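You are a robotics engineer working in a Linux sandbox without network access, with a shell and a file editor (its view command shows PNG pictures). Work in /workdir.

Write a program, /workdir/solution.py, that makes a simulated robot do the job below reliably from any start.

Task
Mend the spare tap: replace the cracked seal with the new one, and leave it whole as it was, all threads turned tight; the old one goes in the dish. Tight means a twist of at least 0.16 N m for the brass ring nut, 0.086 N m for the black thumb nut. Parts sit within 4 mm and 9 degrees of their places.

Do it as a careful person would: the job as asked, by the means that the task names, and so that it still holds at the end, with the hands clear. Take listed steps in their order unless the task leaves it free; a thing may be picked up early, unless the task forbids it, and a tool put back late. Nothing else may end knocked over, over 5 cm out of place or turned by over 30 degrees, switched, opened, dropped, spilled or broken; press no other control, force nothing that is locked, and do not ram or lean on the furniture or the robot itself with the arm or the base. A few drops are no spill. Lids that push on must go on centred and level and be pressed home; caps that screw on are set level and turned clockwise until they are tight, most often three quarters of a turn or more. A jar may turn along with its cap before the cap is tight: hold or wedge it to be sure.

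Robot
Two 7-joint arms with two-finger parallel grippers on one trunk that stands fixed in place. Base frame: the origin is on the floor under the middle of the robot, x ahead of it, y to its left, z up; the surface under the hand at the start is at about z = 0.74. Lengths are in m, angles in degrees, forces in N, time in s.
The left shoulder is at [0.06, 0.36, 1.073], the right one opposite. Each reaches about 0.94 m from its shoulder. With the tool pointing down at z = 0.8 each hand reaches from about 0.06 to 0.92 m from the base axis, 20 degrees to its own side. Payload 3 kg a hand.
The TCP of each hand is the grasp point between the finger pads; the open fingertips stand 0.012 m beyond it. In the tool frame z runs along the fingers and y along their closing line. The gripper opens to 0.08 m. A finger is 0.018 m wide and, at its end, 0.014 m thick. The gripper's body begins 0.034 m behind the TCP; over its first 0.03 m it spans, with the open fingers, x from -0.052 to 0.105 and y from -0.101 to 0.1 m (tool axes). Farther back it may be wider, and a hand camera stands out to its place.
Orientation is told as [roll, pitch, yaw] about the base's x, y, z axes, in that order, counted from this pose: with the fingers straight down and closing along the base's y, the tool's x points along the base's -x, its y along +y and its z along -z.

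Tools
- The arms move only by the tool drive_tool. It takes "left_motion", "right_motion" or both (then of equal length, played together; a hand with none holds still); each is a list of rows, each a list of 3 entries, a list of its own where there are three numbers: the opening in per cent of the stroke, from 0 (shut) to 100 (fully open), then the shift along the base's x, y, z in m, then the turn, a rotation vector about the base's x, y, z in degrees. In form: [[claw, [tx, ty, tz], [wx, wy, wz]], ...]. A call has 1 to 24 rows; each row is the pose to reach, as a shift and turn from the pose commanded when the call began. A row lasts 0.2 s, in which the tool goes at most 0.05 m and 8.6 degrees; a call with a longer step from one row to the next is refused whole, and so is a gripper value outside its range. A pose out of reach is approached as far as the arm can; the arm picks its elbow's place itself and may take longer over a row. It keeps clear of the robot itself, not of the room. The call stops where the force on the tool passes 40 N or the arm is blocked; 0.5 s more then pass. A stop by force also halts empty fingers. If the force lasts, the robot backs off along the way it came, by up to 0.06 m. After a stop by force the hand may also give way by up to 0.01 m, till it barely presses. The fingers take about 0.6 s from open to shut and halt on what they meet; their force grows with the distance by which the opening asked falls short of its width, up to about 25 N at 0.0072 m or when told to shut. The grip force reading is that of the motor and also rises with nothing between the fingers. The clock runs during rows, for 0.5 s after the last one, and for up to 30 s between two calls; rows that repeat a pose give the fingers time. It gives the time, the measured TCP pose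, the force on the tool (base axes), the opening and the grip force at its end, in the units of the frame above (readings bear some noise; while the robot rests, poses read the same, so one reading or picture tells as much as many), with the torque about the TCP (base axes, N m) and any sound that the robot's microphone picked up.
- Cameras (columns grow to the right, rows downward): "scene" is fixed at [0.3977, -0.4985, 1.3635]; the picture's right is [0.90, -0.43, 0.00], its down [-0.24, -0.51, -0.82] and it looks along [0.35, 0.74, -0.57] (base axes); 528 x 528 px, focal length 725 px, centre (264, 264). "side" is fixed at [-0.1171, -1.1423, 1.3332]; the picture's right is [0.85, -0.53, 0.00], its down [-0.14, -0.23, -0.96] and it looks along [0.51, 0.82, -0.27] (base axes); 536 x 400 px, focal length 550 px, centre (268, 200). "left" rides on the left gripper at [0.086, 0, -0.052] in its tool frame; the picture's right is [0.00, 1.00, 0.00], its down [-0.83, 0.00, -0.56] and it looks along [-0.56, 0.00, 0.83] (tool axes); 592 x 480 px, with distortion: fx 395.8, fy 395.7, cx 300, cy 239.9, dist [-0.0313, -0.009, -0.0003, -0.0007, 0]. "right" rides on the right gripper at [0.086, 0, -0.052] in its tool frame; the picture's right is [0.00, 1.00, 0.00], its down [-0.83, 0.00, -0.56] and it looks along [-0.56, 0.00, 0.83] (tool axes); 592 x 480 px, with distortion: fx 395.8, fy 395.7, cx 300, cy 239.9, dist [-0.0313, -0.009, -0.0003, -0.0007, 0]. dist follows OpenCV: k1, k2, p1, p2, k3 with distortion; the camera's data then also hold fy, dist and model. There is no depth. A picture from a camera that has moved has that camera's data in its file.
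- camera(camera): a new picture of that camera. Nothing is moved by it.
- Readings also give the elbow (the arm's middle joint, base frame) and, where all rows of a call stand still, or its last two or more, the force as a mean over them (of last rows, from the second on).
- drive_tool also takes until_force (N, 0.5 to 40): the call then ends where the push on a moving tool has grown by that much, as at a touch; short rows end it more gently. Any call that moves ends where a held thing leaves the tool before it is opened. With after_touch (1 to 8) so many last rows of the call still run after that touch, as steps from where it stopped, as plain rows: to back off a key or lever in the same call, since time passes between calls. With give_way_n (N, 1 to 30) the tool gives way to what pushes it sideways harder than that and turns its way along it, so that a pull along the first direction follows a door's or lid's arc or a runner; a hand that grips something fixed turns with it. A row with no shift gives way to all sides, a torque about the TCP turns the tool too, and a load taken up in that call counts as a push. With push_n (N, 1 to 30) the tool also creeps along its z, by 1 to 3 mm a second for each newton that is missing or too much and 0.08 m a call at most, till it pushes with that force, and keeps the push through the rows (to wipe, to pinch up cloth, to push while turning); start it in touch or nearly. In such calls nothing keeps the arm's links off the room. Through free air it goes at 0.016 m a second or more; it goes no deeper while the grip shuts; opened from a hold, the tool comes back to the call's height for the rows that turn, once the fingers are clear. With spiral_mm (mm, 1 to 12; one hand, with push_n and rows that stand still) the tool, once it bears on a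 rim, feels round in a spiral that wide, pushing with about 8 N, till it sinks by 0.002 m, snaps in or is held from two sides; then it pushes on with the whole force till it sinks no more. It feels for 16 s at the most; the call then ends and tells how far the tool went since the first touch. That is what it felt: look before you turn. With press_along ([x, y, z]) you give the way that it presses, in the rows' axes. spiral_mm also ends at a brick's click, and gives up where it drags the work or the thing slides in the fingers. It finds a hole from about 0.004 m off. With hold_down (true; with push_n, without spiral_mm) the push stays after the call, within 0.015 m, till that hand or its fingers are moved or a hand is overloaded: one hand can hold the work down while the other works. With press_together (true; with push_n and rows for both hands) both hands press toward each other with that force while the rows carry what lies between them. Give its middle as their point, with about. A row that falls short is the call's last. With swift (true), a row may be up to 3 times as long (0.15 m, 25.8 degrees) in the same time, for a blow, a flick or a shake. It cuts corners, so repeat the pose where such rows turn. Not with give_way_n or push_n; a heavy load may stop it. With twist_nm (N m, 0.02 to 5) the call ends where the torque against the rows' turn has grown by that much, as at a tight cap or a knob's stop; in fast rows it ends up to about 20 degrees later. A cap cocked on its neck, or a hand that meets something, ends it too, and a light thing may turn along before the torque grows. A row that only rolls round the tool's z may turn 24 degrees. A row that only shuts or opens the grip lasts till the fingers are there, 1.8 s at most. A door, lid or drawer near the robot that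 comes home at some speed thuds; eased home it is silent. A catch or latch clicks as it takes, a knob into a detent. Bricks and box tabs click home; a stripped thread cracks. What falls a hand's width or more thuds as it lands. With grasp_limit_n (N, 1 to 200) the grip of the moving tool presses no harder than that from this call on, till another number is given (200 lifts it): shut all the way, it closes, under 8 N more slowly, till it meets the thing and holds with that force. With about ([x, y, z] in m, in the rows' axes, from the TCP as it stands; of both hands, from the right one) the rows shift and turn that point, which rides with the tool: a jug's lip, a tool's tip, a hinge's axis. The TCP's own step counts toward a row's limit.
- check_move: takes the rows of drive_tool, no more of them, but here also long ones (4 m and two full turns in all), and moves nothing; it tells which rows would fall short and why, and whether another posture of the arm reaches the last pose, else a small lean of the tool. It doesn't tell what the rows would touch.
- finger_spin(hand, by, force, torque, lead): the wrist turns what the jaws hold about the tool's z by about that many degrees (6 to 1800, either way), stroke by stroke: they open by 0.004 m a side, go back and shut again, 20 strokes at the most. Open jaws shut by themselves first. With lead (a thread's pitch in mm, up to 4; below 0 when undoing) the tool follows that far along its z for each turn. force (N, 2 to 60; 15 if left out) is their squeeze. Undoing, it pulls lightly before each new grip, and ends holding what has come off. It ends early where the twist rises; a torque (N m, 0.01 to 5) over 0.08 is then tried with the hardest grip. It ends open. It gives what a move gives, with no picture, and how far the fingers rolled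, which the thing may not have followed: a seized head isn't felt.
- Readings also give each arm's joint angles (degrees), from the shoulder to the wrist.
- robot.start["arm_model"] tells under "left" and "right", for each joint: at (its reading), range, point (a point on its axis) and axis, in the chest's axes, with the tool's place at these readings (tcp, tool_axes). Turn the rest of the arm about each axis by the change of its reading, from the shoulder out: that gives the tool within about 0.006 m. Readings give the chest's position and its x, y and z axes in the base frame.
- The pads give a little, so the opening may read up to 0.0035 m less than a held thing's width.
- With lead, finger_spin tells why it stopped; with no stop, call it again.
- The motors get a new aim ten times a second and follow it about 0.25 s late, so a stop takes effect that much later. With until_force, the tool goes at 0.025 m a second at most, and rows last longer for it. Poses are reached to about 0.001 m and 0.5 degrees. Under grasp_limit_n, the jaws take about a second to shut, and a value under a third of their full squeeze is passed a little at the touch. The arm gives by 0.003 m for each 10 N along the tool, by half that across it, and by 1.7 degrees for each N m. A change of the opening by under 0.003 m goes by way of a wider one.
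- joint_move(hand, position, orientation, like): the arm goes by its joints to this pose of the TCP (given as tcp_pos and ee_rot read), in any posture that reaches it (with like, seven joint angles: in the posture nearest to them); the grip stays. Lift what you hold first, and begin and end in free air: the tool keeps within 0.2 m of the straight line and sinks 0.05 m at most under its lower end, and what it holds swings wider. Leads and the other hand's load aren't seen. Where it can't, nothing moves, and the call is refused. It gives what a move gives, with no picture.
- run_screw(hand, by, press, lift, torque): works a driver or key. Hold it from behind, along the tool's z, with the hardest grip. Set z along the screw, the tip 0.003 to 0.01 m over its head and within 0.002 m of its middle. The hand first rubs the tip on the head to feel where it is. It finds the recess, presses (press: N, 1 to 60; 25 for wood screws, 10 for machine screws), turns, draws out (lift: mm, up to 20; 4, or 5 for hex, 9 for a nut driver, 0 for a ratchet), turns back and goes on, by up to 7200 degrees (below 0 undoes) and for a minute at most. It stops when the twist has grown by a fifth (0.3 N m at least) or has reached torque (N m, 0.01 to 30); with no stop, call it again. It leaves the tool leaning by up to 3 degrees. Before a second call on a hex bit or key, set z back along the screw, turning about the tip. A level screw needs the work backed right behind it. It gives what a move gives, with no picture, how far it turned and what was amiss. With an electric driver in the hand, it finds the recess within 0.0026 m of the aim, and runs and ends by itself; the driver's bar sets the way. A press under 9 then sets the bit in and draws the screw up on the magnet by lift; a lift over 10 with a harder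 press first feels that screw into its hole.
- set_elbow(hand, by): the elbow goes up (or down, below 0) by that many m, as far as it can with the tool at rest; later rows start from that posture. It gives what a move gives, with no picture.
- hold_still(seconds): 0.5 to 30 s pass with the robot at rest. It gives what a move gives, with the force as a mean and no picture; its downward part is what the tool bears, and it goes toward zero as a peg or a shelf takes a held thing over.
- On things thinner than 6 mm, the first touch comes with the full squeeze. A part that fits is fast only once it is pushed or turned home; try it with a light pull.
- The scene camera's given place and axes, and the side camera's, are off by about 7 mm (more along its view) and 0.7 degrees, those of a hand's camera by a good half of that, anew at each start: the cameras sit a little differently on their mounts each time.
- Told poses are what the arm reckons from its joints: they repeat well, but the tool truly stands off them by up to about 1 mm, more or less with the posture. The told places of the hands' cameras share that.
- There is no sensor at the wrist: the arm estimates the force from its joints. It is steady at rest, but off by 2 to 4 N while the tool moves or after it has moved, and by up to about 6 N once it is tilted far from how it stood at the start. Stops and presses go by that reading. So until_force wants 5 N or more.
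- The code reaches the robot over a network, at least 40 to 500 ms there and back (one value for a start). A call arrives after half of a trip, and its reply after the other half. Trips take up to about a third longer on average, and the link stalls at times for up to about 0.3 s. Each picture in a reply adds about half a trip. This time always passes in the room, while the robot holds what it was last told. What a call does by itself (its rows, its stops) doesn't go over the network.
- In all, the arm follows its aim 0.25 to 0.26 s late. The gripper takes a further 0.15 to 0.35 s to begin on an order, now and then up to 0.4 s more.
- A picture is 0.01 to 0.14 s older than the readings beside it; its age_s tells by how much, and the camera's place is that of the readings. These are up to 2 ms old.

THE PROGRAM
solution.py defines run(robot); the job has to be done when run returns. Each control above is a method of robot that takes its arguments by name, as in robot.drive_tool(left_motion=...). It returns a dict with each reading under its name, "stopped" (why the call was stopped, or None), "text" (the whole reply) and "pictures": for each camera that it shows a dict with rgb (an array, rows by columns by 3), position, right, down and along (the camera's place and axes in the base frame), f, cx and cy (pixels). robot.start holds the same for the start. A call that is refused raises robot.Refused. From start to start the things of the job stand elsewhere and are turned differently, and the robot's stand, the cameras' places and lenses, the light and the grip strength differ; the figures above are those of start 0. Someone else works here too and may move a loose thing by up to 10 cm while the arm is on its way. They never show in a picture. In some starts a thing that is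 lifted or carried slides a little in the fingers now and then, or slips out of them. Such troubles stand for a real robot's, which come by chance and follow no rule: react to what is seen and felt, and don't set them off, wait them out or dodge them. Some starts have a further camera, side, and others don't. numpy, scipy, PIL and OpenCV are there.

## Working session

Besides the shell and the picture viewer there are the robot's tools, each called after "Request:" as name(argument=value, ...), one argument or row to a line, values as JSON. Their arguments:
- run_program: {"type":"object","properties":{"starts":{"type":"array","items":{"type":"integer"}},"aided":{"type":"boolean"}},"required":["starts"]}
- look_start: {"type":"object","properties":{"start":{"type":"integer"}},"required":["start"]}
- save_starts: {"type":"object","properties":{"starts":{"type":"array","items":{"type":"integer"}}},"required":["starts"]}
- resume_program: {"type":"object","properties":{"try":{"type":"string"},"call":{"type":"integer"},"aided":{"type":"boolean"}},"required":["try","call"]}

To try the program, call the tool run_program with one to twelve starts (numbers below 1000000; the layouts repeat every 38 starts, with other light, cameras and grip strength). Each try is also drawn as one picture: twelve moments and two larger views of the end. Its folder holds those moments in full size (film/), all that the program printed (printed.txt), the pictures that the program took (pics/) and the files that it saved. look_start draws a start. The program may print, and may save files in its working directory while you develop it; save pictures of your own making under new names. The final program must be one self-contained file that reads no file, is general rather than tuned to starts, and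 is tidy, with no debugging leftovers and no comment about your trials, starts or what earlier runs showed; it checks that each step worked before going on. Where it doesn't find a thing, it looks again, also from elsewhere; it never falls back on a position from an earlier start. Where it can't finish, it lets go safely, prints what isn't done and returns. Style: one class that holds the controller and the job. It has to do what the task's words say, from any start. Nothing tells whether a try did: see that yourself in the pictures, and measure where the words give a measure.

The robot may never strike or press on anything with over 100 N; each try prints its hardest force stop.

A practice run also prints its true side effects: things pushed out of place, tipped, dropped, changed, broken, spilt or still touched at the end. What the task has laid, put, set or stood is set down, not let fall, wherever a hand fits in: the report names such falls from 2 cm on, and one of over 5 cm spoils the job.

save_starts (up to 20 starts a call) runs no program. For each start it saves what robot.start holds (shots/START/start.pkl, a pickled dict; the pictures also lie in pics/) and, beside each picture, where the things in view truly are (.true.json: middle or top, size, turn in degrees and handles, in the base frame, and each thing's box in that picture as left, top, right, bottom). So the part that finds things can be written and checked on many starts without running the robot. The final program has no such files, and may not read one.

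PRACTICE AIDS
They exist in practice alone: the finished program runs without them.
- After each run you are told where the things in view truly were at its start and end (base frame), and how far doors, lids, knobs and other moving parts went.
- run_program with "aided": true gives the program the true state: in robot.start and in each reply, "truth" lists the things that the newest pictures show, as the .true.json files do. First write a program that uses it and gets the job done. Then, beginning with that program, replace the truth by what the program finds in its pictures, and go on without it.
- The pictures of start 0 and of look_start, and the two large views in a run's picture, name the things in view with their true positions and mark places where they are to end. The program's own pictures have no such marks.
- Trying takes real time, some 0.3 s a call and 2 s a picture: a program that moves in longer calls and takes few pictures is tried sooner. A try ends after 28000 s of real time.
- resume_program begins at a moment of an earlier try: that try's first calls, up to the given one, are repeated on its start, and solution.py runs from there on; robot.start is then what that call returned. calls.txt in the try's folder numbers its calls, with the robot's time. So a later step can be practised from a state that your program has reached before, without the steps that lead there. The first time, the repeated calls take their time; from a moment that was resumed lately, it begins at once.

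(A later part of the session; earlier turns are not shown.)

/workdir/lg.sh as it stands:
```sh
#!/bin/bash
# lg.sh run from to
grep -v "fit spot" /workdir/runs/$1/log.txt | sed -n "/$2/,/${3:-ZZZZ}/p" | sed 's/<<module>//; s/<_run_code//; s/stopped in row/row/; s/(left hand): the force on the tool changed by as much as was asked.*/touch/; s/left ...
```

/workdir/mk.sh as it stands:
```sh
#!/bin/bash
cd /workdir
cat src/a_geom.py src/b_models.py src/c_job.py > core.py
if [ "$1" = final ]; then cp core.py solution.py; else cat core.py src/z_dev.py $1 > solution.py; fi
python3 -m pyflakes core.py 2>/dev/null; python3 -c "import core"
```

Request:
run_program(
  starts=[100,104],
  aided=true,
)

```text
start 100: the program ran to its end; ended at 557 s after 191 calls; force stops 0; side effects: none; picture: runs/037_start100/film.png
truly, at the start (base frame, m): new seal middle [0.744, -0.083, 0.744], turned -39.0 degrees; swivel spout middle [0.759, 0.063, 0.814], turned -125.0 degrees; chrome handle middle [0.761, 0.115, 0.858], turned -90.0 degrees; brass ring nut middle [0.795, 0.115, 0.832], turned -90.0 degrees; chrome dome middle [0.795, 0.115, 0.845], turned -90.0 degrees; black thumb nut middle [0.795, 0.115, 0.871], turned -90.0 degrees; cracked seal middle [0.795, 0.115, 0.775], turned -90.0 degrees; dish inside top [0.644, 0.169, 0.744], turned 62.0 degrees; short siphon middle [0.76, -0.17, 0.827], turned -90.0 degrees; air valve middle [0.64, -0.19, 0.756], turned -90.0 degrees; dish middle [0.644, 0.169, 0.751], turned 62.0 degrees; wooden valve holder middle [0.64, -0.19, 0.748], turned -90.0 degrees; pump chamber middle [0.725, -0.27, 0.764], turned -90.0 degrees; wooden siphon holder middle [0.76, -0.17, 0.77], turned -90.0 degrees; neck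 gasket middle [0.635, -0.285, 0.747], turned -90.0 degrees; small pump flask middle [0.76, -0.423, 0.817], turned -90.0 degrees
truly, at the end (base frame, m): new seal middle [0.744, -0.083, 0.744], turned -39.0 degrees; swivel spout middle [0.759, 0.063, 0.814], turned -125.0 degrees; chrome handle middle [0.761, 0.115, 0.857], turned -90.0 degrees; brass ring nut middle [0.795, 0.115, 0.832], turned -90.0 degrees; chrome dome middle [0.795, 0.115, 0.845], turned -90.0 degrees; black thumb nut middle [0.717, 0.41, 0.747], turned 73.0 degrees; cracked seal middle [0.795, 0.115, 0.775], turned -90.0 degrees; dish inside top [0.644, 0.169, 0.744], turned 62.0 degrees; dish middle [0.644, 0.169, 0.751], turned 62.0 degrees; tap leaflet middle [0.944, 0.224, 0.883], turned -89.0 degrees; flask spout middle [0.616, -0.405, 0.751], turned -170.0 degrees; door lever middle [0.489, 0.772, 1.021], turned to -0.0 degrees (shut 0.0, open 40.0); neck gasket middle [0.635, -0.285, 0.747], turned -90.0 degrees; small pump flask middle [0.76, -0.423, 0.817], turned -90.0 degrees
truly, parts that move: door lever turns from 0 (shut) to 40 (open) degrees: -0 at the start, -0 to -0 on the way, -0 at the end
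cycle 0
cycle 1
  upside down
cycle 2
  upside down

start 104: the program ran to its end; ended at 568 s after 191 calls; force stops 0; side effects: none; picture: runs/037_start104/film.png
truly, at the start (base frame, m): new seal middle [0.699, 0.073, 0.744], turned 106.0 degrees; swivel spout middle [0.759, 0.063, 0.814], turned -125.0 degrees; chrome handle middle [0.761, 0.115, 0.858], turned -90.0 degrees; brass ring nut middle [0.795, 0.115, 0.832], turned -90.0 degrees; chrome dome middle [0.795, 0.115, 0.845], turned -90.0 degrees; black thumb nut middle [0.795, 0.115, 0.871], turned -90.0 degrees; cracked seal middle [0.795, 0.115, 0.775], turned -90.0 degrees; dish inside top [0.666, 0.21, 0.744], turned -127.0 degrees; short siphon middle [0.76, -0.17, 0.827], turned -90.0 degrees; air valve middle [0.64, -0.19, 0.756], turned -90.0 degrees; wooden valve holder middle [0.64, -0.19, 0.748], turned -90.0 degrees; pump chamber middle [0.725, -0.27, 0.764], turned -90.0 degrees; wooden siphon holder middle [0.76, -0.17, 0.77], turned -90.0 degrees; neck gasket middle [0.635, -0.285, 0.747], turned -90.0 degrees; small pump flask middle [0.76, -0.423, 0.817], turned -90.0 degrees; dish middle [0.666, 0.21, 0.751], turned -127.0 degrees
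truly, at the end (base frame, m): new seal middle [0.699, 0.073, 0.744], turned 106.0 degrees; swivel spout middle [0.759, 0.063, 0.814], turned -125.0 degrees; chrome handle middle [0.761, 0.115, 0.858], turned -90.0 degrees; brass ring nut middle [0.795, 0.115, 0.832], turned -90.0 degrees; chrome dome middle [0.795, 0.115, 0.845], turned -90.0 degrees; black thumb nut middle [0.645, 0.445, 0.747], turned 9.0 degrees; cracked seal middle [0.795, 0.115, 0.775], turned -90.0 degrees; dish inside top [0.666, 0.21, 0.744], turned -127.0 degrees; dish middle [0.666, 0.21, 0.751], turned -127.0 degrees; tap leaflet middle [0.945, 0.32, 0.883], turned -90.0 degrees; door lever middle [0.489, 0.772, 1.021], turned to -0.0 degrees (shut 0.0, open 40.0); flask spout middle [0.616, -0.405, 0.751], turned -170.0 degrees; neck gasket middle [0.635, -0.285, 0.747], turned -90.0 degrees; small pump flask middle [0.76, -0.423, 0.817], turned -90.0 degrees
truly, parts that move: door lever turns from 0 (shut) to 40 (open) degrees: -0 at the start, -0 to -0 on the way, -0 at the end
cycle 0
cycle 1
  upside down
cycle 2
  upside down
```

```bash
cd /workdir && grep -h "T black thumb" runs/037_start100/log.txt | awk '{print $9,$10,$11}' | uniq | tr '\n' ';' | cut -c1-900; ./mk.sh
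```

```text
t0 foot 0.864;t0 foot 0.866;t0 foot 0.868;t2 foot 0.873;t2 foot 0.874;t2 foot 0.896;t2 foot 0.77;t1 foot 0.77;t0 foot 0.765;t0 foot 0.74;t1 foot 0.74;t1 foot 0.771;t1 foot 0.896;t0 foot 0.77;t0 foot 0.764;t0 foot 0.74;t72 foot 0.741;t87 foot 0.739;t88 foot 0.74;t160 foot 0.74;t180 foot 0.74;t180 foot 0.77;t179 foot 0.895;t180 foot 0.771;t179 foot 0.765;t180 foot 0.74;t108 foot 0.74;t87 foot 0.739;t88 foot 0.74;t16 foot 0.739;t0 foot 0.74;t0 foot 0.77;t0 foot 0.895;t0 foot 0.771;t0 foot 0.764;t0 foot 0.74;t72 foot 0.74;t87 foot 0.735;t90 foot 0.736;t162 foot 0.738;t180 foot 0.74;t179 foot 0.74;t179 foot 0.77;t179 foot 0.895;t179 foot 0.77;t179 foot 0.764;t179 foot 0.74;t180 foot 0.74;t108 foot 0.738;t90 foot 0.737;t87 foot 0.735;t89 foot 0.737;t15 foot 0.739;t0 foot 0.74;t1 foot 0.74;t1 foot 0.77;t1 foot 0.895;t1 foot 0.771;t1 foot 0.763;t0 foot 0.74;t1 foot 0.74;t72 foot 0.738;t172 foot 
```

Request:
run_program(
  starts=[25,26,27,28,29,30,32,34,35,46,60,85],
  aided=true,
)

```text
start 25: the program ran to its end; ended at 1293 s after 386 calls; force stops 1, the hardest at 40 N; side effects: none; picture: runs/038_start25/film.png
truly, at the start (base frame, m): new seal middle [0.759, -0.05, 0.744], turned 39.0 degrees; swivel spout middle [0.759, 0.063, 0.814], turned -125.0 degrees; chrome handle middle [0.761, 0.115, 0.858], turned -90.0 degrees; brass ring nut middle [0.795, 0.115, 0.832], turned -90.0 degrees; chrome dome middle [0.795, 0.115, 0.845], turned -90.0 degrees; black thumb nut middle [0.795, 0.115, 0.871], turned -90.0 degrees; cracked seal middle [0.795, 0.115, 0.775], turned -90.0 degrees; dish inside top [0.686, 0.26, 0.744], turned 19.0 degrees; short siphon middle [0.76, -0.17, 0.827], turned -90.0 degrees; air valve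 middle [0.64, -0.19, 0.756], turned -90.0 degrees; wooden valve holder middle [0.64, -0.19, 0.748], turned -90.0 degrees; pump chamber middle [0.725, -0.27, 0.764], turned -90.0 degrees; neck gasket middle [0.635, -0.285, 0.747], turned -90.0 degrees; wooden siphon holder middle [0.76, -0.17, 0.77], turned -90.0 degrees; dish middle [0.686, 0.26, 0.751], turned 19.0 degrees; small pump flask middle [0.76, -0.423, 0.817], turned -90.0 degrees
truly, at the end (base frame, m): new seal middle [0.795, 0.115, 0.776], turned 141.0 degrees; swivel spout middle [0.757, 0.064, 0.813], turned -127.0 degrees; chrome handle middle [0.649, -0.041, 0.746], turned -170.0 degrees; brass ring nut middle [0.795, 0.115, 0.832], turned 29.0 degrees; chrome dome middle [0.671, 0.241, 0.758], turned 141.0 degrees; black thumb nut middle [0.795, 0.275, 0.747], turned -35.0 degrees; cracked seal middle [0.685, 0.261, 0.748], turned -160.0 degrees; dish inside top [0.686, 0.26, 0.744], turned 19.0 degrees; dish middle [0.686, 0.26, 0.751], turned 19.0 degrees; flask spout middle [0.616, -0.405, 0.751], turned -170.0 degrees; neck gasket middle [0.635, -0.285, 0.747], turned -90.0 degrees; small pump flask middle [0.76, -0.423, 0.817], turned -90.0 degrees
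truly, parts that move: door lever turns from 0 (shut) to 40 (open) degrees: -0 at the start, -0 to -0 on the way, -0 at the end
find the tap
plan where to lay the parts
take off the thumb nut
take off the handle
take off the dome
take off the ring nut
take off the spout
clear round the tap
take off the old seal
put the old seal in the dish
fit the new seal
fit the spout
fit the ring nut
fit the dome
  the dome slipped out of the fingers
  the dome is nowhere to be seen
  the dome is nowhere to be seen
  the dome is nowhere to be seen
  the dome is nowhere to be seen
  the dome is nowhere to be seen
Not done: fit the dome; fit the handle; fit the thumb nut; see that the old seal is still in the dish
real 2135s cpu 100s sim 1293s calls 386

start 26: the program ran to its end; ended at 1292 s after 313 calls; force stops 0; side effects: none; picture: runs/038_start26/film.png
truly, at the start (base frame, m): new seal middle [0.648, 0.015, 0.744], turned 110.0 degrees; swivel spout middle [0.759, 0.063, 0.814], turned -125.0 degrees; chrome handle middle [0.761, 0.115, 0.858], turned -90.0 degrees; brass ring nut middle [0.795, 0.115, 0.832], turned -90.0 degrees; chrome dome middle [0.795, 0.115, 0.845], turned -90.0 degrees; black thumb nut middle [0.795, 0.115, 0.871], turned -90.0 degrees; cracked seal middle [0.795, 0.115, 0.775], turned -90.0 degrees; dish inside top [0.666, 0.153, 0.744], turned 171.0 degrees; short siphon middle [0.76, -0.17, 0.827], turned -90.0 degrees; air valve middle [0.64, -0.19, 0.756], turned -90.0 degrees; wooden valve holder middle [0.64, -0.19, 0.748], turned -90.0 degrees; pump chamber middle [0.725, -0.27, 0.764], turned -90.0 degrees; neck gasket middle [0.635, -0.285, 0.747], turned -90.0 degrees; wooden siphon holder middle [0.76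, -0.17, 0.77], turned -90.0 degrees; small pump flask middle [0.76, -0.424, 0.817], turned -90.0 degrees; flask spout middle [0.616, -0.405, 0.751], turned -170.0 degrees
truly, at the end (base frame, m): new seal middle [0.795, 0.115, 0.776], turned -3.0 degrees; swivel spout middle [0.759, 0.063, 0.813], turned -125.0 degrees; chrome handle middle [0.761, 0.115, 0.858], turned -91.0 degrees; brass ring nut middle [0.795, 0.115, 0.832], turned -152.0 degrees; chrome dome middle [0.795, 0.115, 0.845], turned -79.0 degrees; black thumb nut middle [0.795, 0.115, 0.871], turned -13.0 degrees; cracked seal middle [0.668, 0.15, 0.748], turned -86.0 degrees; dish inside top [0.666, 0.153, 0.744], turned 171.0 degrees; dish middle [0.666, 0.153, 0.751], turned 171.0 degrees; flask spout middle [0.616, -0.405, 0.751], turned -170.0 degrees; neck gasket middle [0.635, -0.285, 0.747], turned -90.0 degrees; small pump flask middle [0.76, -0.424, 0.817], turned -90.0 degrees
truly, parts that move: door lever turns from 0 (shut) to 40 (open) degrees: -0 at the start, -0 to -0 on the way, -0 at the end
find the tap
plan where to lay the parts
take off the thumb nut
take off the handle
take off the dome
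take off the ring nut
take off the spout
clear round the tap
take off the old seal
put the old seal in the dish
fit the new seal
fit the spout
fit the ring nut
fit the dome
fit the handle
fit the thumb nut
see that the old seal is still in the dish
The tap is mended.
real 2179s cpu 62s sim 1292s calls 313

start 27: the program ran to its end; ended at 1388 s after 322 calls; force stops 0; side effects: none; picture: runs/038_start27/film.png
truly, at the start (base frame, m): new seal middle [0.668, 0.039, 0.744], turned 91.0 degrees; swivel spout middle [0.759, 0.063, 0.814], turned -125.0 degrees; chrome handle middle [0.761, 0.115, 0.858], turned -90.0 degrees; brass ring nut middle [0.795, 0.115, 0.832], turned -90.0 degrees; chrome dome middle [0.795, 0.115, 0.845], turned -90.0 degrees; black thumb nut middle [0.795, 0.115, 0.871], turned -90.0 degrees; cracked seal middle [0.795, 0.115, 0.775], turned -90.0 degrees; dish inside top [0.745, 0.268, 0.744], turned -90.0 degrees; short siphon middle [0.76, -0.17, 0.827], turned -90.0 degrees; air valve middle [0.64, -0.19, 0.756], turned -90.0 degrees; wooden valve holder middle [0.64, -0.19, 0.748], turned -90.0 degrees; pump chamber middle [0.725, -0.27, 0.764], turned -90.0 degrees; neck gasket middle [0.635, -0.285, 0.747], turned -90.0 degrees; wooden siphon holder middle [0.76, -0.17, 0.77], turned -90.0 degrees; small pump flask middle [0.76, -0.423, 0.817], turned -90.0 degrees; flask leaflet middle [0.957, -0.245, 0.883], turned -90.0 degrees
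truly, at the end (base frame, m): new seal middle [0.795, 0.115, 0.776], turned 106.0 degrees; swivel spout middle [0.759, 0.063, 0.813], turned -125.0 degrees; chrome handle middle [0.761, 0.116, 0.858], turned -92.0 degrees; brass ring nut middle [0.795, 0.115, 0.832], turned 29.0 degrees; chrome dome middle [0.795, 0.115, 0.845], turned -90.0 degrees; black thumb nut middle [0.795, 0.115, 0.871], turned -29.0 degrees; cracked seal middle [0.742, 0.268, 0.748], turned -92.0 degrees; dish inside top [0.745, 0.268, 0.744], turned -90.0 degrees; dish middle [0.745, 0.268, 0.751], turned -90.0 degrees; flask spout middle [0.616, -0.405, 0.751], turned -170.0 degrees; neck gasket middle [0.635, -0.285, 0.747], turned -90.0 degrees; small pump flask middle [0.76, -0.423, 0.817], turned -90.0 degrees
truly, parts that move: door lever turns from 0 (shut) to 40 (open) degrees: -0 at the start, -0 to -0 on the way, -0 at the end
find the tap
plan where to lay the parts
take off the thumb nut
take off the handle
take off the dome
take off the ring nut
take off the spout
clear round the tap
take off the old seal
put the old seal in the dish
  the fingers shut at 0 mm, not on the old seal
fit the new seal
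fit the spout
fit the ring nut
fit the dome
fit the handle
fit the thumb nut
see that the old seal is still in the dish
The tap is mended.
real 2325s cpu 59s sim 1388s calls 322

start 28: the program ran to its end; ended at 1303 s after 315 calls; force stops 0; side effects: none; picture: runs/038_start28/film.png
truly, at the start (base frame, m): new seal middle [0.699, 0.073, 0.744], turned 106.0 degrees; swivel spout middle [0.759, 0.063, 0.814], turned -125.0 degrees; chrome handle middle [0.761, 0.115, 0.858], turned -90.0 degrees; brass ring nut middle [0.795, 0.115, 0.832], turned -90.0 degrees; chrome dome middle [0.795, 0.115, 0.845], turned -90.0 degrees; black thumb nut middle [0.795, 0.115, 0.871], turned -90.0 degrees; cracked seal middle [0.795, 0.115, 0.775], turned -90.0 degrees; dish inside top [0.666, 0.21, 0.744], turned -127.0 degrees; short siphon middle [0.76, -0.17, 0.827], turned -90.0 degrees; air valve middle [0.64, -0.19, 0.756], turned -90.0 degrees; wooden valve holder middle [0.64, -0.19, 0.748], turned -90.0 degrees; pump chamber middle [0.725, -0.27, 0.764], turned -90.0 degrees; wooden siphon holder middle [0.76, -0.17, 0.77], turned -90.0 degrees; neck gasket middle [0.635, -0.285, 0.747], turned -90.0 degrees; small pump flask middle [0.76, -0.423, 0.817], turned -90.0 degrees; flask spout middle [0.616, -0.405, 0.751], turned -170.0 degrees
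truly, at the end (base frame, m): new seal middle [0.795, 0.115, 0.776], turned 104.0 degrees; swivel spout middle [0.758, 0.063, 0.813], turned -126.0 degrees; chrome handle middle [0.761, 0.115, 0.858], turned -90.0 degrees; brass ring nut middle [0.795, 0.115, 0.832], turned -153.0 degrees; chrome dome middle [0.795, 0.115, 0.845], turned -90.0 degrees; black thumb nut middle [0.795, 0.115, 0.871], turned -12.0 degrees; cracked seal middle [0.665, 0.21, 0.748], turned -129.0 degrees; dish inside top [0.666, 0.21, 0.744], turned -127.0 degrees; dish middle [0.666, 0.21, 0.751], turned -127.0 degrees; flask spout middle [0.616, -0.405, 0.751], turned -170.0 degrees; neck gasket middle [0.635, -0.285, 0.747], turned -90.0 degrees; small pump flask middle [0.76, -0.423, 0.817], turned -90.0 degrees
truly, parts that move: door lever turns from 0 (shut) to 40 (open) degrees: -0 at the start, -0 to -0 on the way, -0 at the end
find the tap
plan where to lay the parts
take off the thumb nut
take off the handle
take off the dome
take off the ring nut
take off the spout
clear round the tap
take off the old seal
put the old seal in the dish
fit the new seal
fit the spout
fit the ring nut
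fit the dome
fit the handle
fit the thumb nut
see that the old seal is still in the dish
The tap is mended.
real 2187s cpu 60s sim 1303s calls 315

start 29: the program ran to its end; ended at 1268 s after 311 calls; force stops 0; side effects: none; picture: runs/038_start29/film.png
truly, at the start (base frame, m): new seal middle [0.675, 0.149, 0.744], turned 85.0 degrees; swivel spout middle [0.759, 0.063, 0.814], turned -125.0 degrees; chrome handle middle [0.761, 0.115, 0.858], turned -90.0 degrees; brass ring nut middle [0.795, 0.115, 0.832], turned -90.0 degrees; chrome dome middle [0.795, 0.115, 0.845], turned -90.0 degrees; black thumb nut middle [0.795, 0.115, 0.871], turned -90.0 degrees; cracked seal middle [0.795, 0.115, 0.775], turned -90.0 degrees; dish inside top [0.737, 0.279, 0.744], turned -81.0 degrees; air valve middle [0.64, -0.19, 0.756], turned -90.0 degrees; short siphon middle [0.76, -0.17, 0.827], turned -90.0 degrees
truly, at the end (base frame, m): new seal middle [0.795, 0.115, 0.776], turned 63.0 degrees; swivel spout middle [0.758, 0.063, 0.813], turned -126.0 degrees; chrome handle middle [0.761, 0.115, 0.858], turned -90.0 degrees; brass ring nut middle [0.795, 0.115, 0.832], turned 29.0 degrees; chrome dome middle [0.795, 0.115, 0.845], turned -91.0 degrees; black thumb nut middle [0.795, 0.115, 0.871], turned -27.0 degrees; cracked seal middle [0.74, 0.281, 0.748], turned 98.0 degrees; dish inside top [0.738, 0.279, 0.744], turned -81.0 degrees; dish middle [0.738, 0.279, 0.751], turned -81.0 degrees; flask spout middle [0.616, -0.405, 0.751], turned -170.0 degrees; neck gasket middle [0.635, -0.285, 0.747], turned -90.0 degrees; small pump flask middle [0.76, -0.424, 0.817], turned -90.0 degrees
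find the tap
plan where to lay the parts
take off the thumb nut
take off the handle
take off the dome
take off the ring nut
take off the spout
clear round the tap
take off the old seal
put the old seal in the dish
fit the new seal
fit the spout
fit the ring nut
fit the dome
fit the handle
fit the thumb nut
see that the old seal is still in the dish
The tap is mended.
real 2145s cpu 62s sim 1268s calls 311

start 30: the program ran to its end; ended at 1282 s after 312 calls; force stops 0; side effects: none; picture: runs/038_start30/film.png
truly, at the start (base frame, m): new seal middle [0.623, 0.156, 0.744], turned 33.0 degrees; swivel spout middle [0.759, 0.113, 0.814], turned -125.0 degrees; chrome handle middle [0.761, 0.165, 0.858], turned -90.0 degrees; brass ring nut middle [0.795, 0.165, 0.832], turned -90.0 degrees; chrome dome middle [0.795, 0.165, 0.845], turned -90.0 degrees; black thumb nut middle [0.795, 0.165, 0.871], turned -90.0 degrees; cracked seal middle [0.795, 0.165, 0.775], turned -90.0 degrees; dish inside top [0.682, 0.302, 0.744], turned -84.0 degrees; short siphon middle [0.76, -0.12, 0.827], turned -90.0 degrees; air valve middle [0.64, -0.14, 0.756], turned -90.0 degrees; wooden valve holder middle [0.64, -0.14, 0.748], turned -90.0 degrees; wooden siphon holder middle [0.76, -0.12, 0.77], turned -90.0 degrees; neck gasket middle [0.635, -0.235, 0.747], turned -90.0 degrees; pump chamber middle [0.725, -0.22, 0.764], turned -90.0 degrees; door lever middle [0.489, 0.822, 1.021], turned to -0.0 degrees (shut 0.0, open 40.0)
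truly, at the end (base frame, m): new seal middle [0.795, 0.165, 0.776], turned -5.0 degrees; swivel spout middle [0.758, 0.113, 0.813], turned -126.0 degrees; chrome handle middle [0.761, 0.165, 0.858], turned -91.0 degrees; brass ring nut middle [0.795, 0.165, 0.832], turned 29.0 degrees; chrome dome middle [0.795, 0.165, 0.845], turned -95.0 degrees; black thumb nut middle [0.795, 0.165, 0.871], turned -14.0 degrees; cracked seal middle [0.685, 0.303, 0.748], turned 85.0 degrees; dish inside top [0.682, 0.301, 0.744], turned -84.0 degrees; dish middle [0.682, 0.301, 0.751], turned -84.0 degrees; flask spout middle [0.616, -0.355, 0.751], turned -170.0 degrees; red plunger middle [0.645, -0.56, 0.752], turned -90.0 degrees; small pump flask middle [0.76, -0.373, 0.817], turned -90.0 degrees; pump bellows middle [0.71, -0.48, 0.76], turned -90.0 degrees
truly, parts that move: door lever turns from 0 (shut) to 40 (open) degrees: -0 at the start, -0 to -0 on the way, -0 at the end
find the tap
plan where to lay the parts
take off the thumb nut
take off the handle
take off the dome
take off the ring nut
take off the spout
clear round the tap
take off the old seal
put the old seal in the dish
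fit the new seal
fit the spout
fit the ring nut
fit the dome
fit the handle
fit the thumb nut
see that the old seal is still in the dish
The tap is mended.
real 2224s cpu 59s sim 1282s calls 312

start 32: the program ran to its end; ended at 778 s after 189 calls; force stops 0; side effects: none; picture: runs/038_start32/film.png
truly, at the start (base frame, m): new seal middle [0.63, 0.007, 0.744], turned 24.0 degrees; swivel spout middle [0.759, 0.063, 0.814], turned -125.0 degrees; chrome handle middle [0.761, 0.115, 0.858], turned -90.0 degrees; brass ring nut middle [0.795, 0.115, 0.832], turned -90.0 degrees; chrome dome middle [0.795, 0.115, 0.845], turned -90.0 degrees; black thumb nut middle [0.795, 0.115, 0.871], turned -90.0 degrees; cracked seal middle [0.795, 0.115, 0.775], turned -90.0 degrees; dish inside top [0.7, 0.277, 0.744], turned -58.0 degrees; short siphon middle [0.76, -0.17, 0.827], turned -90.0 degrees; air valve middle [0.64, -0.19, 0.756], turned -90.0 degrees; wooden valve holder middle [0.64, -0.19, 0.748], turned -90.0 degrees; neck gasket middle [0.635, -0.285, 0.747], turned -90.0 degrees; wooden siphon holder middle [0.76, -0.17, 0.77], turned -90.0 degrees; pump chamber middle [0.725, -0.27, 0.764], turned -90.0 degrees; door lever middle [0.489, 0.772, 1.021], turned to -0.0 degrees (shut 0.0, open 40.0); flask spout middle [0.616, -0.405, 0.751], turned -170.0 degrees
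truly, at the end (base frame, m): new seal middle [0.795, 0.115, 0.775], turned 24.0 degrees; swivel spout middle [0.744, -0.039, 0.774], turned -120.0 degrees; chrome handle middle [0.653, 0.136, 0.746], turned -110.0 degrees; brass ring nut middle [0.646, -0.085, 0.746], turned 70.0 degrees; chrome dome middle [0.634, 0.204, 0.746], turned -30.0 degrees; black thumb nut middle [0.775, 0.324, 0.747], turned -15.0 degrees; cracked seal middle [0.701, 0.279, 0.748], turned 128.0 degrees; dish inside top [0.7, 0.277, 0.744], turned -58.0 degrees; dish middle [0.7, 0.277, 0.751], turned -58.0 degrees; flask spout middle [0.616, -0.405, 0.751], turned -170.0 degrees; neck gasket middle [0.635, -0.285, 0.747], turned -90.0 degrees; small pump flask middle [0.76, -0.423, 0.817], turned -90.0 degrees
truly, parts that move: door lever turns from 0 (shut) to 40 (open) degrees: -0 at the start, -0 to -0 on the way, -0 at the end
find the tap
plan where to lay the parts
take off the thumb nut
take off the handle
take off the dome
take off the ring nut
take off the spout
clear round the tap
take off the old seal
put the old seal in the dish
fit the new seal
fit the spout
  there is no room to take hold of the spout
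  there is no room to take hold of the spout
  there is no room to take hold of the spout
  there is no room to take hold of the spout
  there is no room to take hold of the spout
  there is no room to take hold of the spout
Not done: fit the spout; fit the ring nut; fit the dome; fit the handle; fit the thumb nut; see that the old seal is still in the dish
real 1339s cpu 71s sim 778s calls 189

start 34: the program ran to its end; ended at 1384 s after 299 calls; force stops 0; side effects: none; picture: runs/038_start34/film.png
truly, at the start (base frame, m): new seal middle [0.734, -0.046, 0.744], turned -87.0 degrees; swivel spout middle [0.759, 0.063, 0.814], turned -125.0 degrees; chrome handle middle [0.761, 0.115, 0.858], turned -90.0 degrees; brass ring nut middle [0.795, 0.115, 0.832], turned -90.0 degrees; chrome dome middle [0.795, 0.115, 0.845], turned -90.0 degrees; black thumb nut middle [0.795, 0.115, 0.871], turned -90.0 degrees; cracked seal middle [0.795, 0.115, 0.775], turned -90.0 degrees; dish inside top [0.796, 0.272, 0.744], turned -88.0 degrees; short siphon middle [0.76, -0.17, 0.827], turned -90.0 degrees; air valve middle [0.64, -0.19, 0.756], turned -90.0 degrees; wooden valve holder middle [0.64, -0.19, 0.748], turned -90.0 degrees; wooden siphon holder middle [0.76, -0.17, 0.77], turned -90.0 degrees; neck gasket middle [0.635, -0.285, 0.747], turned -90.0 degrees; pump chamber middle [0.725, -0.27, 0.764], turned -90.0 degrees; door lever middle [0.489, 0.772, 1.021], turned to -0.0 degrees (shut 0.0, open 40.0)
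truly, at the end (base frame, m): new seal middle [0.795, 0.115, 0.776], turned -87.0 degrees; swivel spout middle [0.758, 0.063, 0.813], turned -126.0 degrees; chrome handle middle [0.761, 0.115, 0.858], turned -90.0 degrees; brass ring nut middle [0.795, 0.115, 0.832], turned -153.0 degrees; chrome dome middle [0.795, 0.115, 0.845], turned -85.0 degrees; black thumb nut middle [0.795, 0.115, 0.871], turned 164.0 degrees; cracked seal middle [0.794, 0.269, 0.748], turned -65.0 degrees; dish inside top [0.796, 0.273, 0.744], turned -88.0 degrees; flask spout middle [0.616, -0.405, 0.751], turned -170.0 degrees; dish middle [0.796, 0.273, 0.751], turned -88.0 degrees; neck gasket middle [0.635, -0.285, 0.747], turned -90.0 degrees; small pump flask middle [0.76, -0.423, 0.817], turned -90.0 degrees
truly, parts that move: door lever turns from 0 (shut) to 40 (open) degrees: -0 at the start, -0 to -0 on the way, -0 at the end
find the tap
plan where to lay the parts
take off the thumb nut
take off the handle
take off the dome
take off the ring nut
take off the spout
clear round the tap
take off the old seal
put the old seal in the dish
fit the new seal
fit the spout
fit the ring nut
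fit the dome
fit the handle
fit the thumb nut
see that the old seal is still in the dish
The tap is mended.
real 2254s cpu 55s sim 1383s calls 299

start 35: the program ran to its end; ended at 1937 s after 590 calls; force stops 0; side effects: none; picture: runs/038_start35/film.png
truly, at the start (base frame, m): new seal middle [0.647, -0.066, 0.744], turned -63.0 degrees; swivel spout middle [0.759, 0.063, 0.814], turned -125.0 degrees; chrome handle middle [0.761, 0.115, 0.858], turned -90.0 degrees; brass ring nut middle [0.795, 0.115, 0.832], turned -90.0 degrees; chrome dome middle [0.795, 0.115, 0.845], turned -90.0 degrees; black thumb nut middle [0.795, 0.115, 0.871], turned -90.0 degrees; cracked seal middle [0.795, 0.115, 0.775], turned -90.0 degrees; dish inside top [0.715, 0.303, 0.744], turned -113.0 degrees; air valve middle [0.64, -0.19, 0.756], turned -90.0 degrees; wooden valve holder middle [0.64, -0.19, 0.748], turned -90.0 degrees; short siphon middle [0.76, -0.17, 0.827], turned -90.0 degrees; dish middle [0.715, 0.303, 0.751], turned -113.0 degrees; neck gasket middle [0.635, -0.285, 0.747], turned -90.0 degrees
truly, at the end (base frame, m): new seal middle [0.795, 0.115, 0.776], turned -104.0 degrees; swivel spout middle [0.759, 0.063, 0.813], turned -125.0 degrees; chrome handle middle [0.752, 0.43, 0.746], turned 170.0 degrees; brass ring nut middle [0.795, 0.115, 0.832], turned 29.0 degrees; chrome dome middle [0.645, 0.055, 0.746], turned -110.0 degrees; black thumb nut middle [0.665, 0.224, 0.747], turned 25.0 degrees; cracked seal middle [0.713, 0.302, 0.748], turned -112.0 degrees; dish inside top [0.715, 0.303, 0.744], turned -113.0 degrees; dish middle [0.715, 0.303, 0.751], turned -113.0 degrees; flask spout middle [0.616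, -0.405, 0.751], turned -170.0 degrees; neck gasket middle [0.635, -0.285, 0.747], turned -90.0 degrees; small pump flask middle [0.76, -0.424, 0.817], turned -90.0 degrees
truly, parts that move: door lever turns from 0 (shut) to 40 (open) degrees: -0 at the start, -0 to -0 on the way, -0 at the end
find the tap
plan where to lay the parts
take off the thumb nut
take off the handle
take off the dome
take off the ring nut
take off the spout
clear round the tap
take off the old seal
put the old seal in the dish
fit the new seal
fit the spout
fit the ring nut
  the ring nut slipped out of the fingers
  the ring nut does not get tight
  the ring nut does not get tight
  the ring nut does not get tight
  the ring nut does not get tight
  the ring nut does not get tight
Not done: fit the ring nut; fit the dome; fit the handle; fit the thumb nut; see that the old seal is still in the dish
real 3004s cpu 76s sim 1937s calls 590

start 46: the program ran to its end; ended at 1312 s after 330 calls; force stops 0; side effects: none; picture: runs/038_start46/film.png
truly, at the start (base frame, m): new seal middle [0.702, 0.018, 0.744], turned 92.0 degrees; swivel spout middle [0.759, 0.063, 0.814], turned -125.0 degrees; chrome handle middle [0.761, 0.115, 0.858], turned -90.0 degrees; brass ring nut middle [0.795, 0.115, 0.832], turned -90.0 degrees; chrome dome middle [0.795, 0.115, 0.845], turned -90.0 degrees; black thumb nut middle [0.795, 0.115, 0.871], turned -90.0 degrees; cracked seal middle [0.795, 0.115, 0.775], turned -90.0 degrees; dish inside top [0.739, 0.276, 0.744], turned -98.0 degrees; short siphon middle [0.76, -0.17, 0.827], turned -90.0 degrees; air valve middle [0.64, -0.19, 0.756], turned -90.0 degrees; wooden valve holder middle [0.64, -0.19, 0.748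], turned -90.0 degrees; wooden siphon holder middle [0.76, -0.17, 0.77], turned -90.0 degrees; pump chamber middle [0.725, -0.27, 0.764], turned -90.0 degrees; neck gasket middle [0.635, -0.285, 0.747], turned -90.0 degrees; flask leaflet middle [0.956, -0.245, 0.883], turned -90.0 degrees; small pump flask middle [0.76, -0.424, 0.817], turned -90.0 degrees
truly, at the end (base frame, m): new seal middle [0.795, 0.115, 0.776], turned 134.0 degrees; swivel spout middle [0.757, 0.064, 0.813], turned -127.0 degrees; chrome handle middle [0.761, 0.115, 0.858], turned -91.0 degrees; brass ring nut middle [0.795, 0.115, 0.832], turned 29.0 degrees; chrome dome middle [0.795, 0.115, 0.845], turned -85.0 degrees; black thumb nut middle [0.795, 0.115, 0.871], turned -21.0 degrees; cracked seal middle [0.739, 0.271, 0.748], turned -57.0 degrees; dish inside top [0.739, 0.276, 0.744], turned -98.0 degrees; dish middle [0.739, 0.276, 0.751], turned -98.0 degrees; flask spout middle [0.616, -0.405, 0.751], turned -170.0 degrees; neck gasket middle [0.635, -0.285, 0.747], turned -90.0 degrees; small pump flask middle [0.76, -0.424, 0.817], turned -90.0 degrees
truly, parts that move: door lever turns from 0 (shut) to 40 (open) degrees: -0 at the start, -0 to -0 on the way, -0 at the end
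find the tap
plan where to lay the parts
take off the thumb nut
take off the handle
take off the dome
take off the ring nut
take off the spout
clear round the tap
take off the old seal
put the old seal in the dish
fit the new seal
  the new seal did not sit right
fit the spout
fit the ring nut
fit the dome
fit the handle
fit the thumb nut
see that the old seal is still in the dish
The tap is mended.
real 2216s cpu 65s sim 1312s calls 330

start 60: the program ran to its end; ended at 1382 s after 318 calls; force stops 0; side effects: none; picture: runs/038_start60/film.png
truly, at the start (base frame, m): new seal middle [0.725, -0.034, 0.744], turned 31.0 degrees; swivel spout middle [0.759, 0.063, 0.814], turned -125.0 degrees; chrome handle middle [0.761, 0.115, 0.858], turned -90.0 degrees; brass ring nut middle [0.795, 0.115, 0.832], turned -90.0 degrees; chrome dome middle [0.795, 0.115, 0.845], turned -90.0 degrees; black thumb nut middle [0.795, 0.115, 0.871], turned -90.0 degrees; cracked seal middle [0.795, 0.115, 0.775], turned -90.0 degrees; dish inside top [0.785, 0.282, 0.744], turned -77.0 degrees; short siphon middle [0.76, -0.17, 0.827], turned -90.0 degrees; air valve middle [0.64, -0.19, 0.756], turned -90.0 degrees; wooden valve holder middle [0.64, -0.19, 0.748], turned -90.0 degrees; neck gasket middle [0.635, -0.285, 0.747], turned -90.0 degrees; pump chamber middle [0.725, -0.27, 0.764], turned -90.0 degrees; wooden siphon holder middle [0.76, -0.17, 0.77], turned -90.0 degrees; small pump flask middle [0.76, -0.423, 0.817], turned -90.0 degrees; flask spout middle [0.616, -0.405, 0.751], turned -170.0 degrees
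truly, at the end (base frame, m): new seal middle [0.795, 0.115, 0.776], turned 30.0 degrees; swivel spout middle [0.758, 0.063, 0.813], turned -125.0 degrees; chrome handle middle [0.761, 0.115, 0.858], turned -91.0 degrees; brass ring nut middle [0.795, 0.115, 0.832], turned 15.0 degrees; chrome dome middle [0.795, 0.115, 0.845], turned -84.0 degrees; black thumb nut middle [0.795, 0.115, 0.871], turned -39.0 degrees; cracked seal middle [0.783, 0.279, 0.748], turned -99.0 degrees; dish inside top [0.785, 0.282, 0.744], turned -77.0 degrees; flask spout middle [0.616, -0.405, 0.751], turned -170.0 degrees; dish middle [0.785, 0.282, 0.751], turned -77.0 degrees; neck gasket middle [0.635, -0.285, 0.747], turned -90.0 degrees; small pump flask middle [0.76, -0.423, 0.817], turned -90.0 degrees
truly, parts that move: door lever turns from 0 (shut) to 40 (open) degrees: -0 at the start, -0 to -0 on the way, -0 at the end
find the tap
plan where to lay the parts
take off the thumb nut
take off the handle
take off the dome
take off the ring nut
take off the spout
clear round the tap
take off the old seal
put the old seal in the dish
fit the new seal
fit the spout
fit the ring nut
fit the dome
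fit the handle
fit the thumb nut
see that the old seal is still in the dish
The tap is mended.
real 2313s cpu 57s sim 1382s calls 318

start 85: the program ran to its end; ended at 1363 s after 312 calls; force stops 0; side effects: none; picture: runs/038_start85/film.png
truly, at the start (base frame, m): new seal middle [0.64, -0.045, 0.744], turned 178.0 degrees; swivel spout middle [0.759, 0.063, 0.814], turned -125.0 degrees; chrome handle middle [0.761, 0.115, 0.858], turned -90.0 degrees; brass ring nut middle [0.795, 0.115, 0.832], turned -90.0 degrees; chrome dome middle [0.795, 0.115, 0.845], turned -90.0 degrees; black thumb nut middle [0.795, 0.115, 0.871], turned -90.0 degrees; cracked seal middle [0.795, 0.115, 0.775], turned -90.0 degrees; dish inside top [0.756, 0.261, 0.744], turned -102.0 degrees; short siphon middle [0.76, -0.17, 0.827], turned -90.0 degrees; air valve middle [0.64, -0.19, 0.756], turned -90.0 degrees; wooden valve holder middle [0.64, -0.19, 0.748], turned -90.0 degrees; neck gasket middle [0.635, -0.285, 0.747], turned -90.0 degrees; pump chamber middle [0.725, -0.27, 0.764], turned -90.0 degrees; wooden siphon holder middle [0.76, -0.17, 0.77], turned -90.0 degrees; flask spout middle [0.616, -0.405, 0.751], turned -170.0 degrees; small pump flask middle [0.76, -0.424, 0.817], turned -90.0 degrees
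truly, at the end (base frame, m): new seal middle [0.795, 0.114, 0.776], turned -93.0 degrees; swivel spout middle [0.758, 0.063, 0.813], turned -126.0 degrees; chrome handle middle [0.761, 0.115, 0.858], turned -90.0 degrees; brass ring nut middle [0.795, 0.115, 0.832], turned 28.0 degrees; chrome dome middle [0.795, 0.115, 0.845], turned -95.0 degrees; black thumb nut middle [0.795, 0.115, 0.871], turned -16.0 degrees; cracked seal middle [0.753, 0.261, 0.748], turned -96.0 degrees; dish inside top [0.756, 0.261, 0.744], turned -102.0 degrees; flask spout middle [0.616, -0.405, 0.751], turned -170.0 degrees; dish middle [0.756, 0.261, 0.751], turned -102.0 degrees; neck gasket middle [0.635, -0.285, 0.747], turned -90.0 degrees; small pump flask middle [0.76, -0.424, 0.817], turned -90.0 degrees
truly, parts that move: door lever turns from 0 (shut) to 40 (open) degrees: -0 at the start, -0 to -0 on the way, -0 at the end
find the tap
plan where to lay the parts
take off the thumb nut
take off the handle
take off the dome
take off the ring nut
take off the spout
clear round the tap
take off the old seal
put the old seal in the dish
fit the new seal
fit the spout
fit the ring nut
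fit the dome
fit the handle
fit the thumb nut
see that the old seal is still in the dish
The tap is mended.
real 2256s cpu 62s sim 1363s calls 312
```

```bash
cd /workdir; W=170 ./lg.sh 038_start25 "fit the dome" "nowhere" | head -60; echo; grep -n "STOP" runs/038_start25/log.txt | grep -v "as much as\|fingers rolled" | cut -c1-250
```

```text
== fit the dome
#227 994s move n12 p[614.3 183.9 829.3] r[-0.1 0.1 15] F[2 1 0] Tz0.00 w62.1 
#228 LOOK look<pick<fetch
 fit match DOME [614.4 184.5 739.5] y15 t0 q0.53 d[0.1 0.3 -0.9]
 fit match DOME [614.9 184.7 738.6] y15 t1 q0.58 d[0.6 0.5 -1.7]
 fit match DOME [615 184.7 738.5] y15 t1.3 q0.58 d[0.7 0.5 -1.9]
 fit match DOME [615.1 184.7 738.4] y15 t1.3 q0.58 d[0.1 0 -0.1]
#229 995s move n3 p[614.7 184.9 773.8] r[-0.1 0.1 15] F[0 1 1] Tz0.05 w62.1 
#230 997s feel n5 p[614 184.8 754.3] r[-0.1 0.1 15] F[0 0 1] Tz-0.03 w62.1 
#231 999s shut n1 grasp=200 p[614.2 183.7 754.4] r[0.2 0 15.1] F[0 0 1] Tz-0.04 w45.3 
 T dome [614 184 746] y-84 t0 f0.74
#232 1000s move n2 p[614.2 184.4 784.4] r[0.2 0 15.1] F[-1 -1 -1] Tz0.00 w45.1 
 T dome [614 184 771] y-86 t0 f0.765
#233 1002s move n13 p[696.8 152.5 833.3] r[0.1 0 8.1] F[-1 0 -1] Tz-0.06 w0 STOP row 7 (left hand): the held thing left the tool; the commanded pose is now the 
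 T dome [671 241 758] y141 t153 f0.741
== the dome slipped out of the fingers
#234 1003s set_opening<back_off n1 p[696.7 152.7 832.7] r[0.1 0 8.1] F[-1 -0 -1] Tz0.05 w12 
#235 1008s back_off n11 until=20 p[696.1 152.4 940.3] r[0.1 0 8.1] F[1 1 -1] Tz-0.08 w12 
#236 1010s move n9 p[604.5 204.8 1029.9] r[-0.2 0.2 0.2] F[-0 2 0] Tz-0.14 w12 
#237 LOOK look<search<fetch
#238 1014s move n9 p[655.2 244 910] r[0 0.1 -10.9] F[0 2 0] Tz-0.05 w12 
#239 LOOK look<inspect<search
 fit match DOME [674 238.8 744.5] y0 t0 q0.28 d[-1.6 -1.2 0.1]
 fit match DOME [675 238.3 740.7] y-0 t0.4 q0.27 d[-0.6 -1.8 0.6]
 fit match DOME [676.7 236.4 741.4] y-0 t5.3 q0.29 d[1.1 -3.7 1.3]
 fit match DOME [676.7 236.3 741.5] y-0 t5.8 q0.30 d[0 -0.1 0.1]
 fit match DOME [679.8 236.6 744.3] y0 t0 q0.29 d[-1.3 0.1 -0.1]
 fit match DOME [681.2 236.3 741.7] y-0 t1 q0.30 d[0.1 -0.1 0.9]
 fit match DOME [677.2 236.1 740.9] y-0.1 t7 q0.30 d[-3.8 -0.4 0.1]
 fit match DOME [677.1 236 741.1] y-0.2 t7.7 q0.30 d[-0.1 -0 0.2]
 fit match DOME [674 238.8 744.5] y0 t0 q0.28 d[-1.2 0.6 0.1]
 fit match DOME [675 238.2 740.9] y0 t0.4 q0.27 d[-0.1 0 0.4]
 fit match DOME [676.2 236 743.5] y-0.3 t9.7 q0.33 d[1.1 -2.2 3]
 fit match DOME [676.2 236 743.8] y-0.3 t10.4 q0.34 d[-0 -0 0.3]
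#240 1018s move n13 p[704.7 334.8 990.1] r[0.1 0.1 -89.9] F[1 -0 -1] Tz0.09 w12 
#241 LOOK look<search<fetch
#242 1022s move n15 p[704.4 114.8 989.9] r[-0.1 -0.1 -179.7] F[1 2 -0] Tz-0.12 w12 
#243 LOOK look<search<fetch
#244 1028s move n24 p[625 13.9 1000.4] r[0.3 -0.1 0.2] F[1 2 -1] Tz-0.02 w12 
#245 1029s move n2 p[625.2 14 1000.4] r[0.2 -0.1 0] F[1 2 -1] Tz-0.04 w12 
#246 LOOK look<search<fetch
#247 1034s move n15 p[705 44.1 990.4] r[-0.2 0.2 -90.2] F[1 1 1] Tz-0.03 w12 
#248 LOOK look<search<fetch
#249 1038s move n18 p[624.3 394.4 1000.1] r[0.2 -0.2 0.1] F[-0 1 -0] Tz-0.23 w12 
#250 LOOK look<search<fetch
#251 1042s move n8 p[744.6 374.4 990.4] r[0.2 -0.2 0] F[-0 0 0] Tz-0.12 w12 
#252 LOOK look<search<fetch
#253 1046s move n15 p[816.7 115.4 910] r[0.2 0.2 -18.1] F[0 2 0] Tz-0.10 w12 
#254 LOOK look<inspect<search
 fit match DOME [835.8 110.9 755.9] y0 t0 q0.20 d[0.1 1.8 0]
 fit match DOME [838.1 110.3 741.1] y0 t0.9 q0.18 d[2.4 1.1 0.8]
 fit match DOME [838.3 110.3 741] y-0 t1 q0.19 d[2.6 1.1 0.7]
 fit match DOME [838.4 110.3 741] y-0 t0.8 q0.19 d[0.1 0 -0]
#255 1050s move n12 p[649.3 233.6 910.6] r[-0.3 0.2 -12.4] F[0 1 -1] Tz0.00 w12 
#256 LOOK look<inspect<search
 fit match DOME [669.8 230 744.3] y0 t0 q0.17 d[0.5 1 -0.1]
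 fit match DOME [671.1 229.7 741.2] y0 t0.9 q0.20 d[1.8 0.6 0.8]
 fit match DOME [670.1 229.1 740.5] y0.2 t6.6 q0.21 d[0.8 0.1 0.1]
 fit match DOME [670.3 229.1 740.5] y0.2 t7 q0.21 d[0.1 -0 0]
 fit match DOME [673.9 239.4 744.4] y0 t0 q0.30 d[-1.2 0.4 0]

605:#195 773s wiggle<lower_onto_post<put_on_post left_=24 p[795.2 115.1 851.8] r[0.7 -0.1 59.8] F[-1 -0 -0] Tz0.05 w44.2  STOP stopped in row 4 (left hand): the force on the tool passed its limit at 40 N (the readings
678:#223 988s wrench<proves_tight<tighten left_=24 twist=0.5 p[794.7 114.6 840.6] r[-0.1 -0.1 58.5] F[-0 0 0] Tz-0.12 w44.2  STOP stopped in row 2 (left hand): the torque grew by the amount asked; the commanded pose is n
700:#233 1002s move<travel<lower_onto_post left_=13 p[696.8 152.5 833.3] r[0.1 0.0 8.1] F[-1 0 -1] Tz-0.06 w0.0  STOP stopped in row 7 (left hand): the held thing left the tool; the commanded pose is now the 
```

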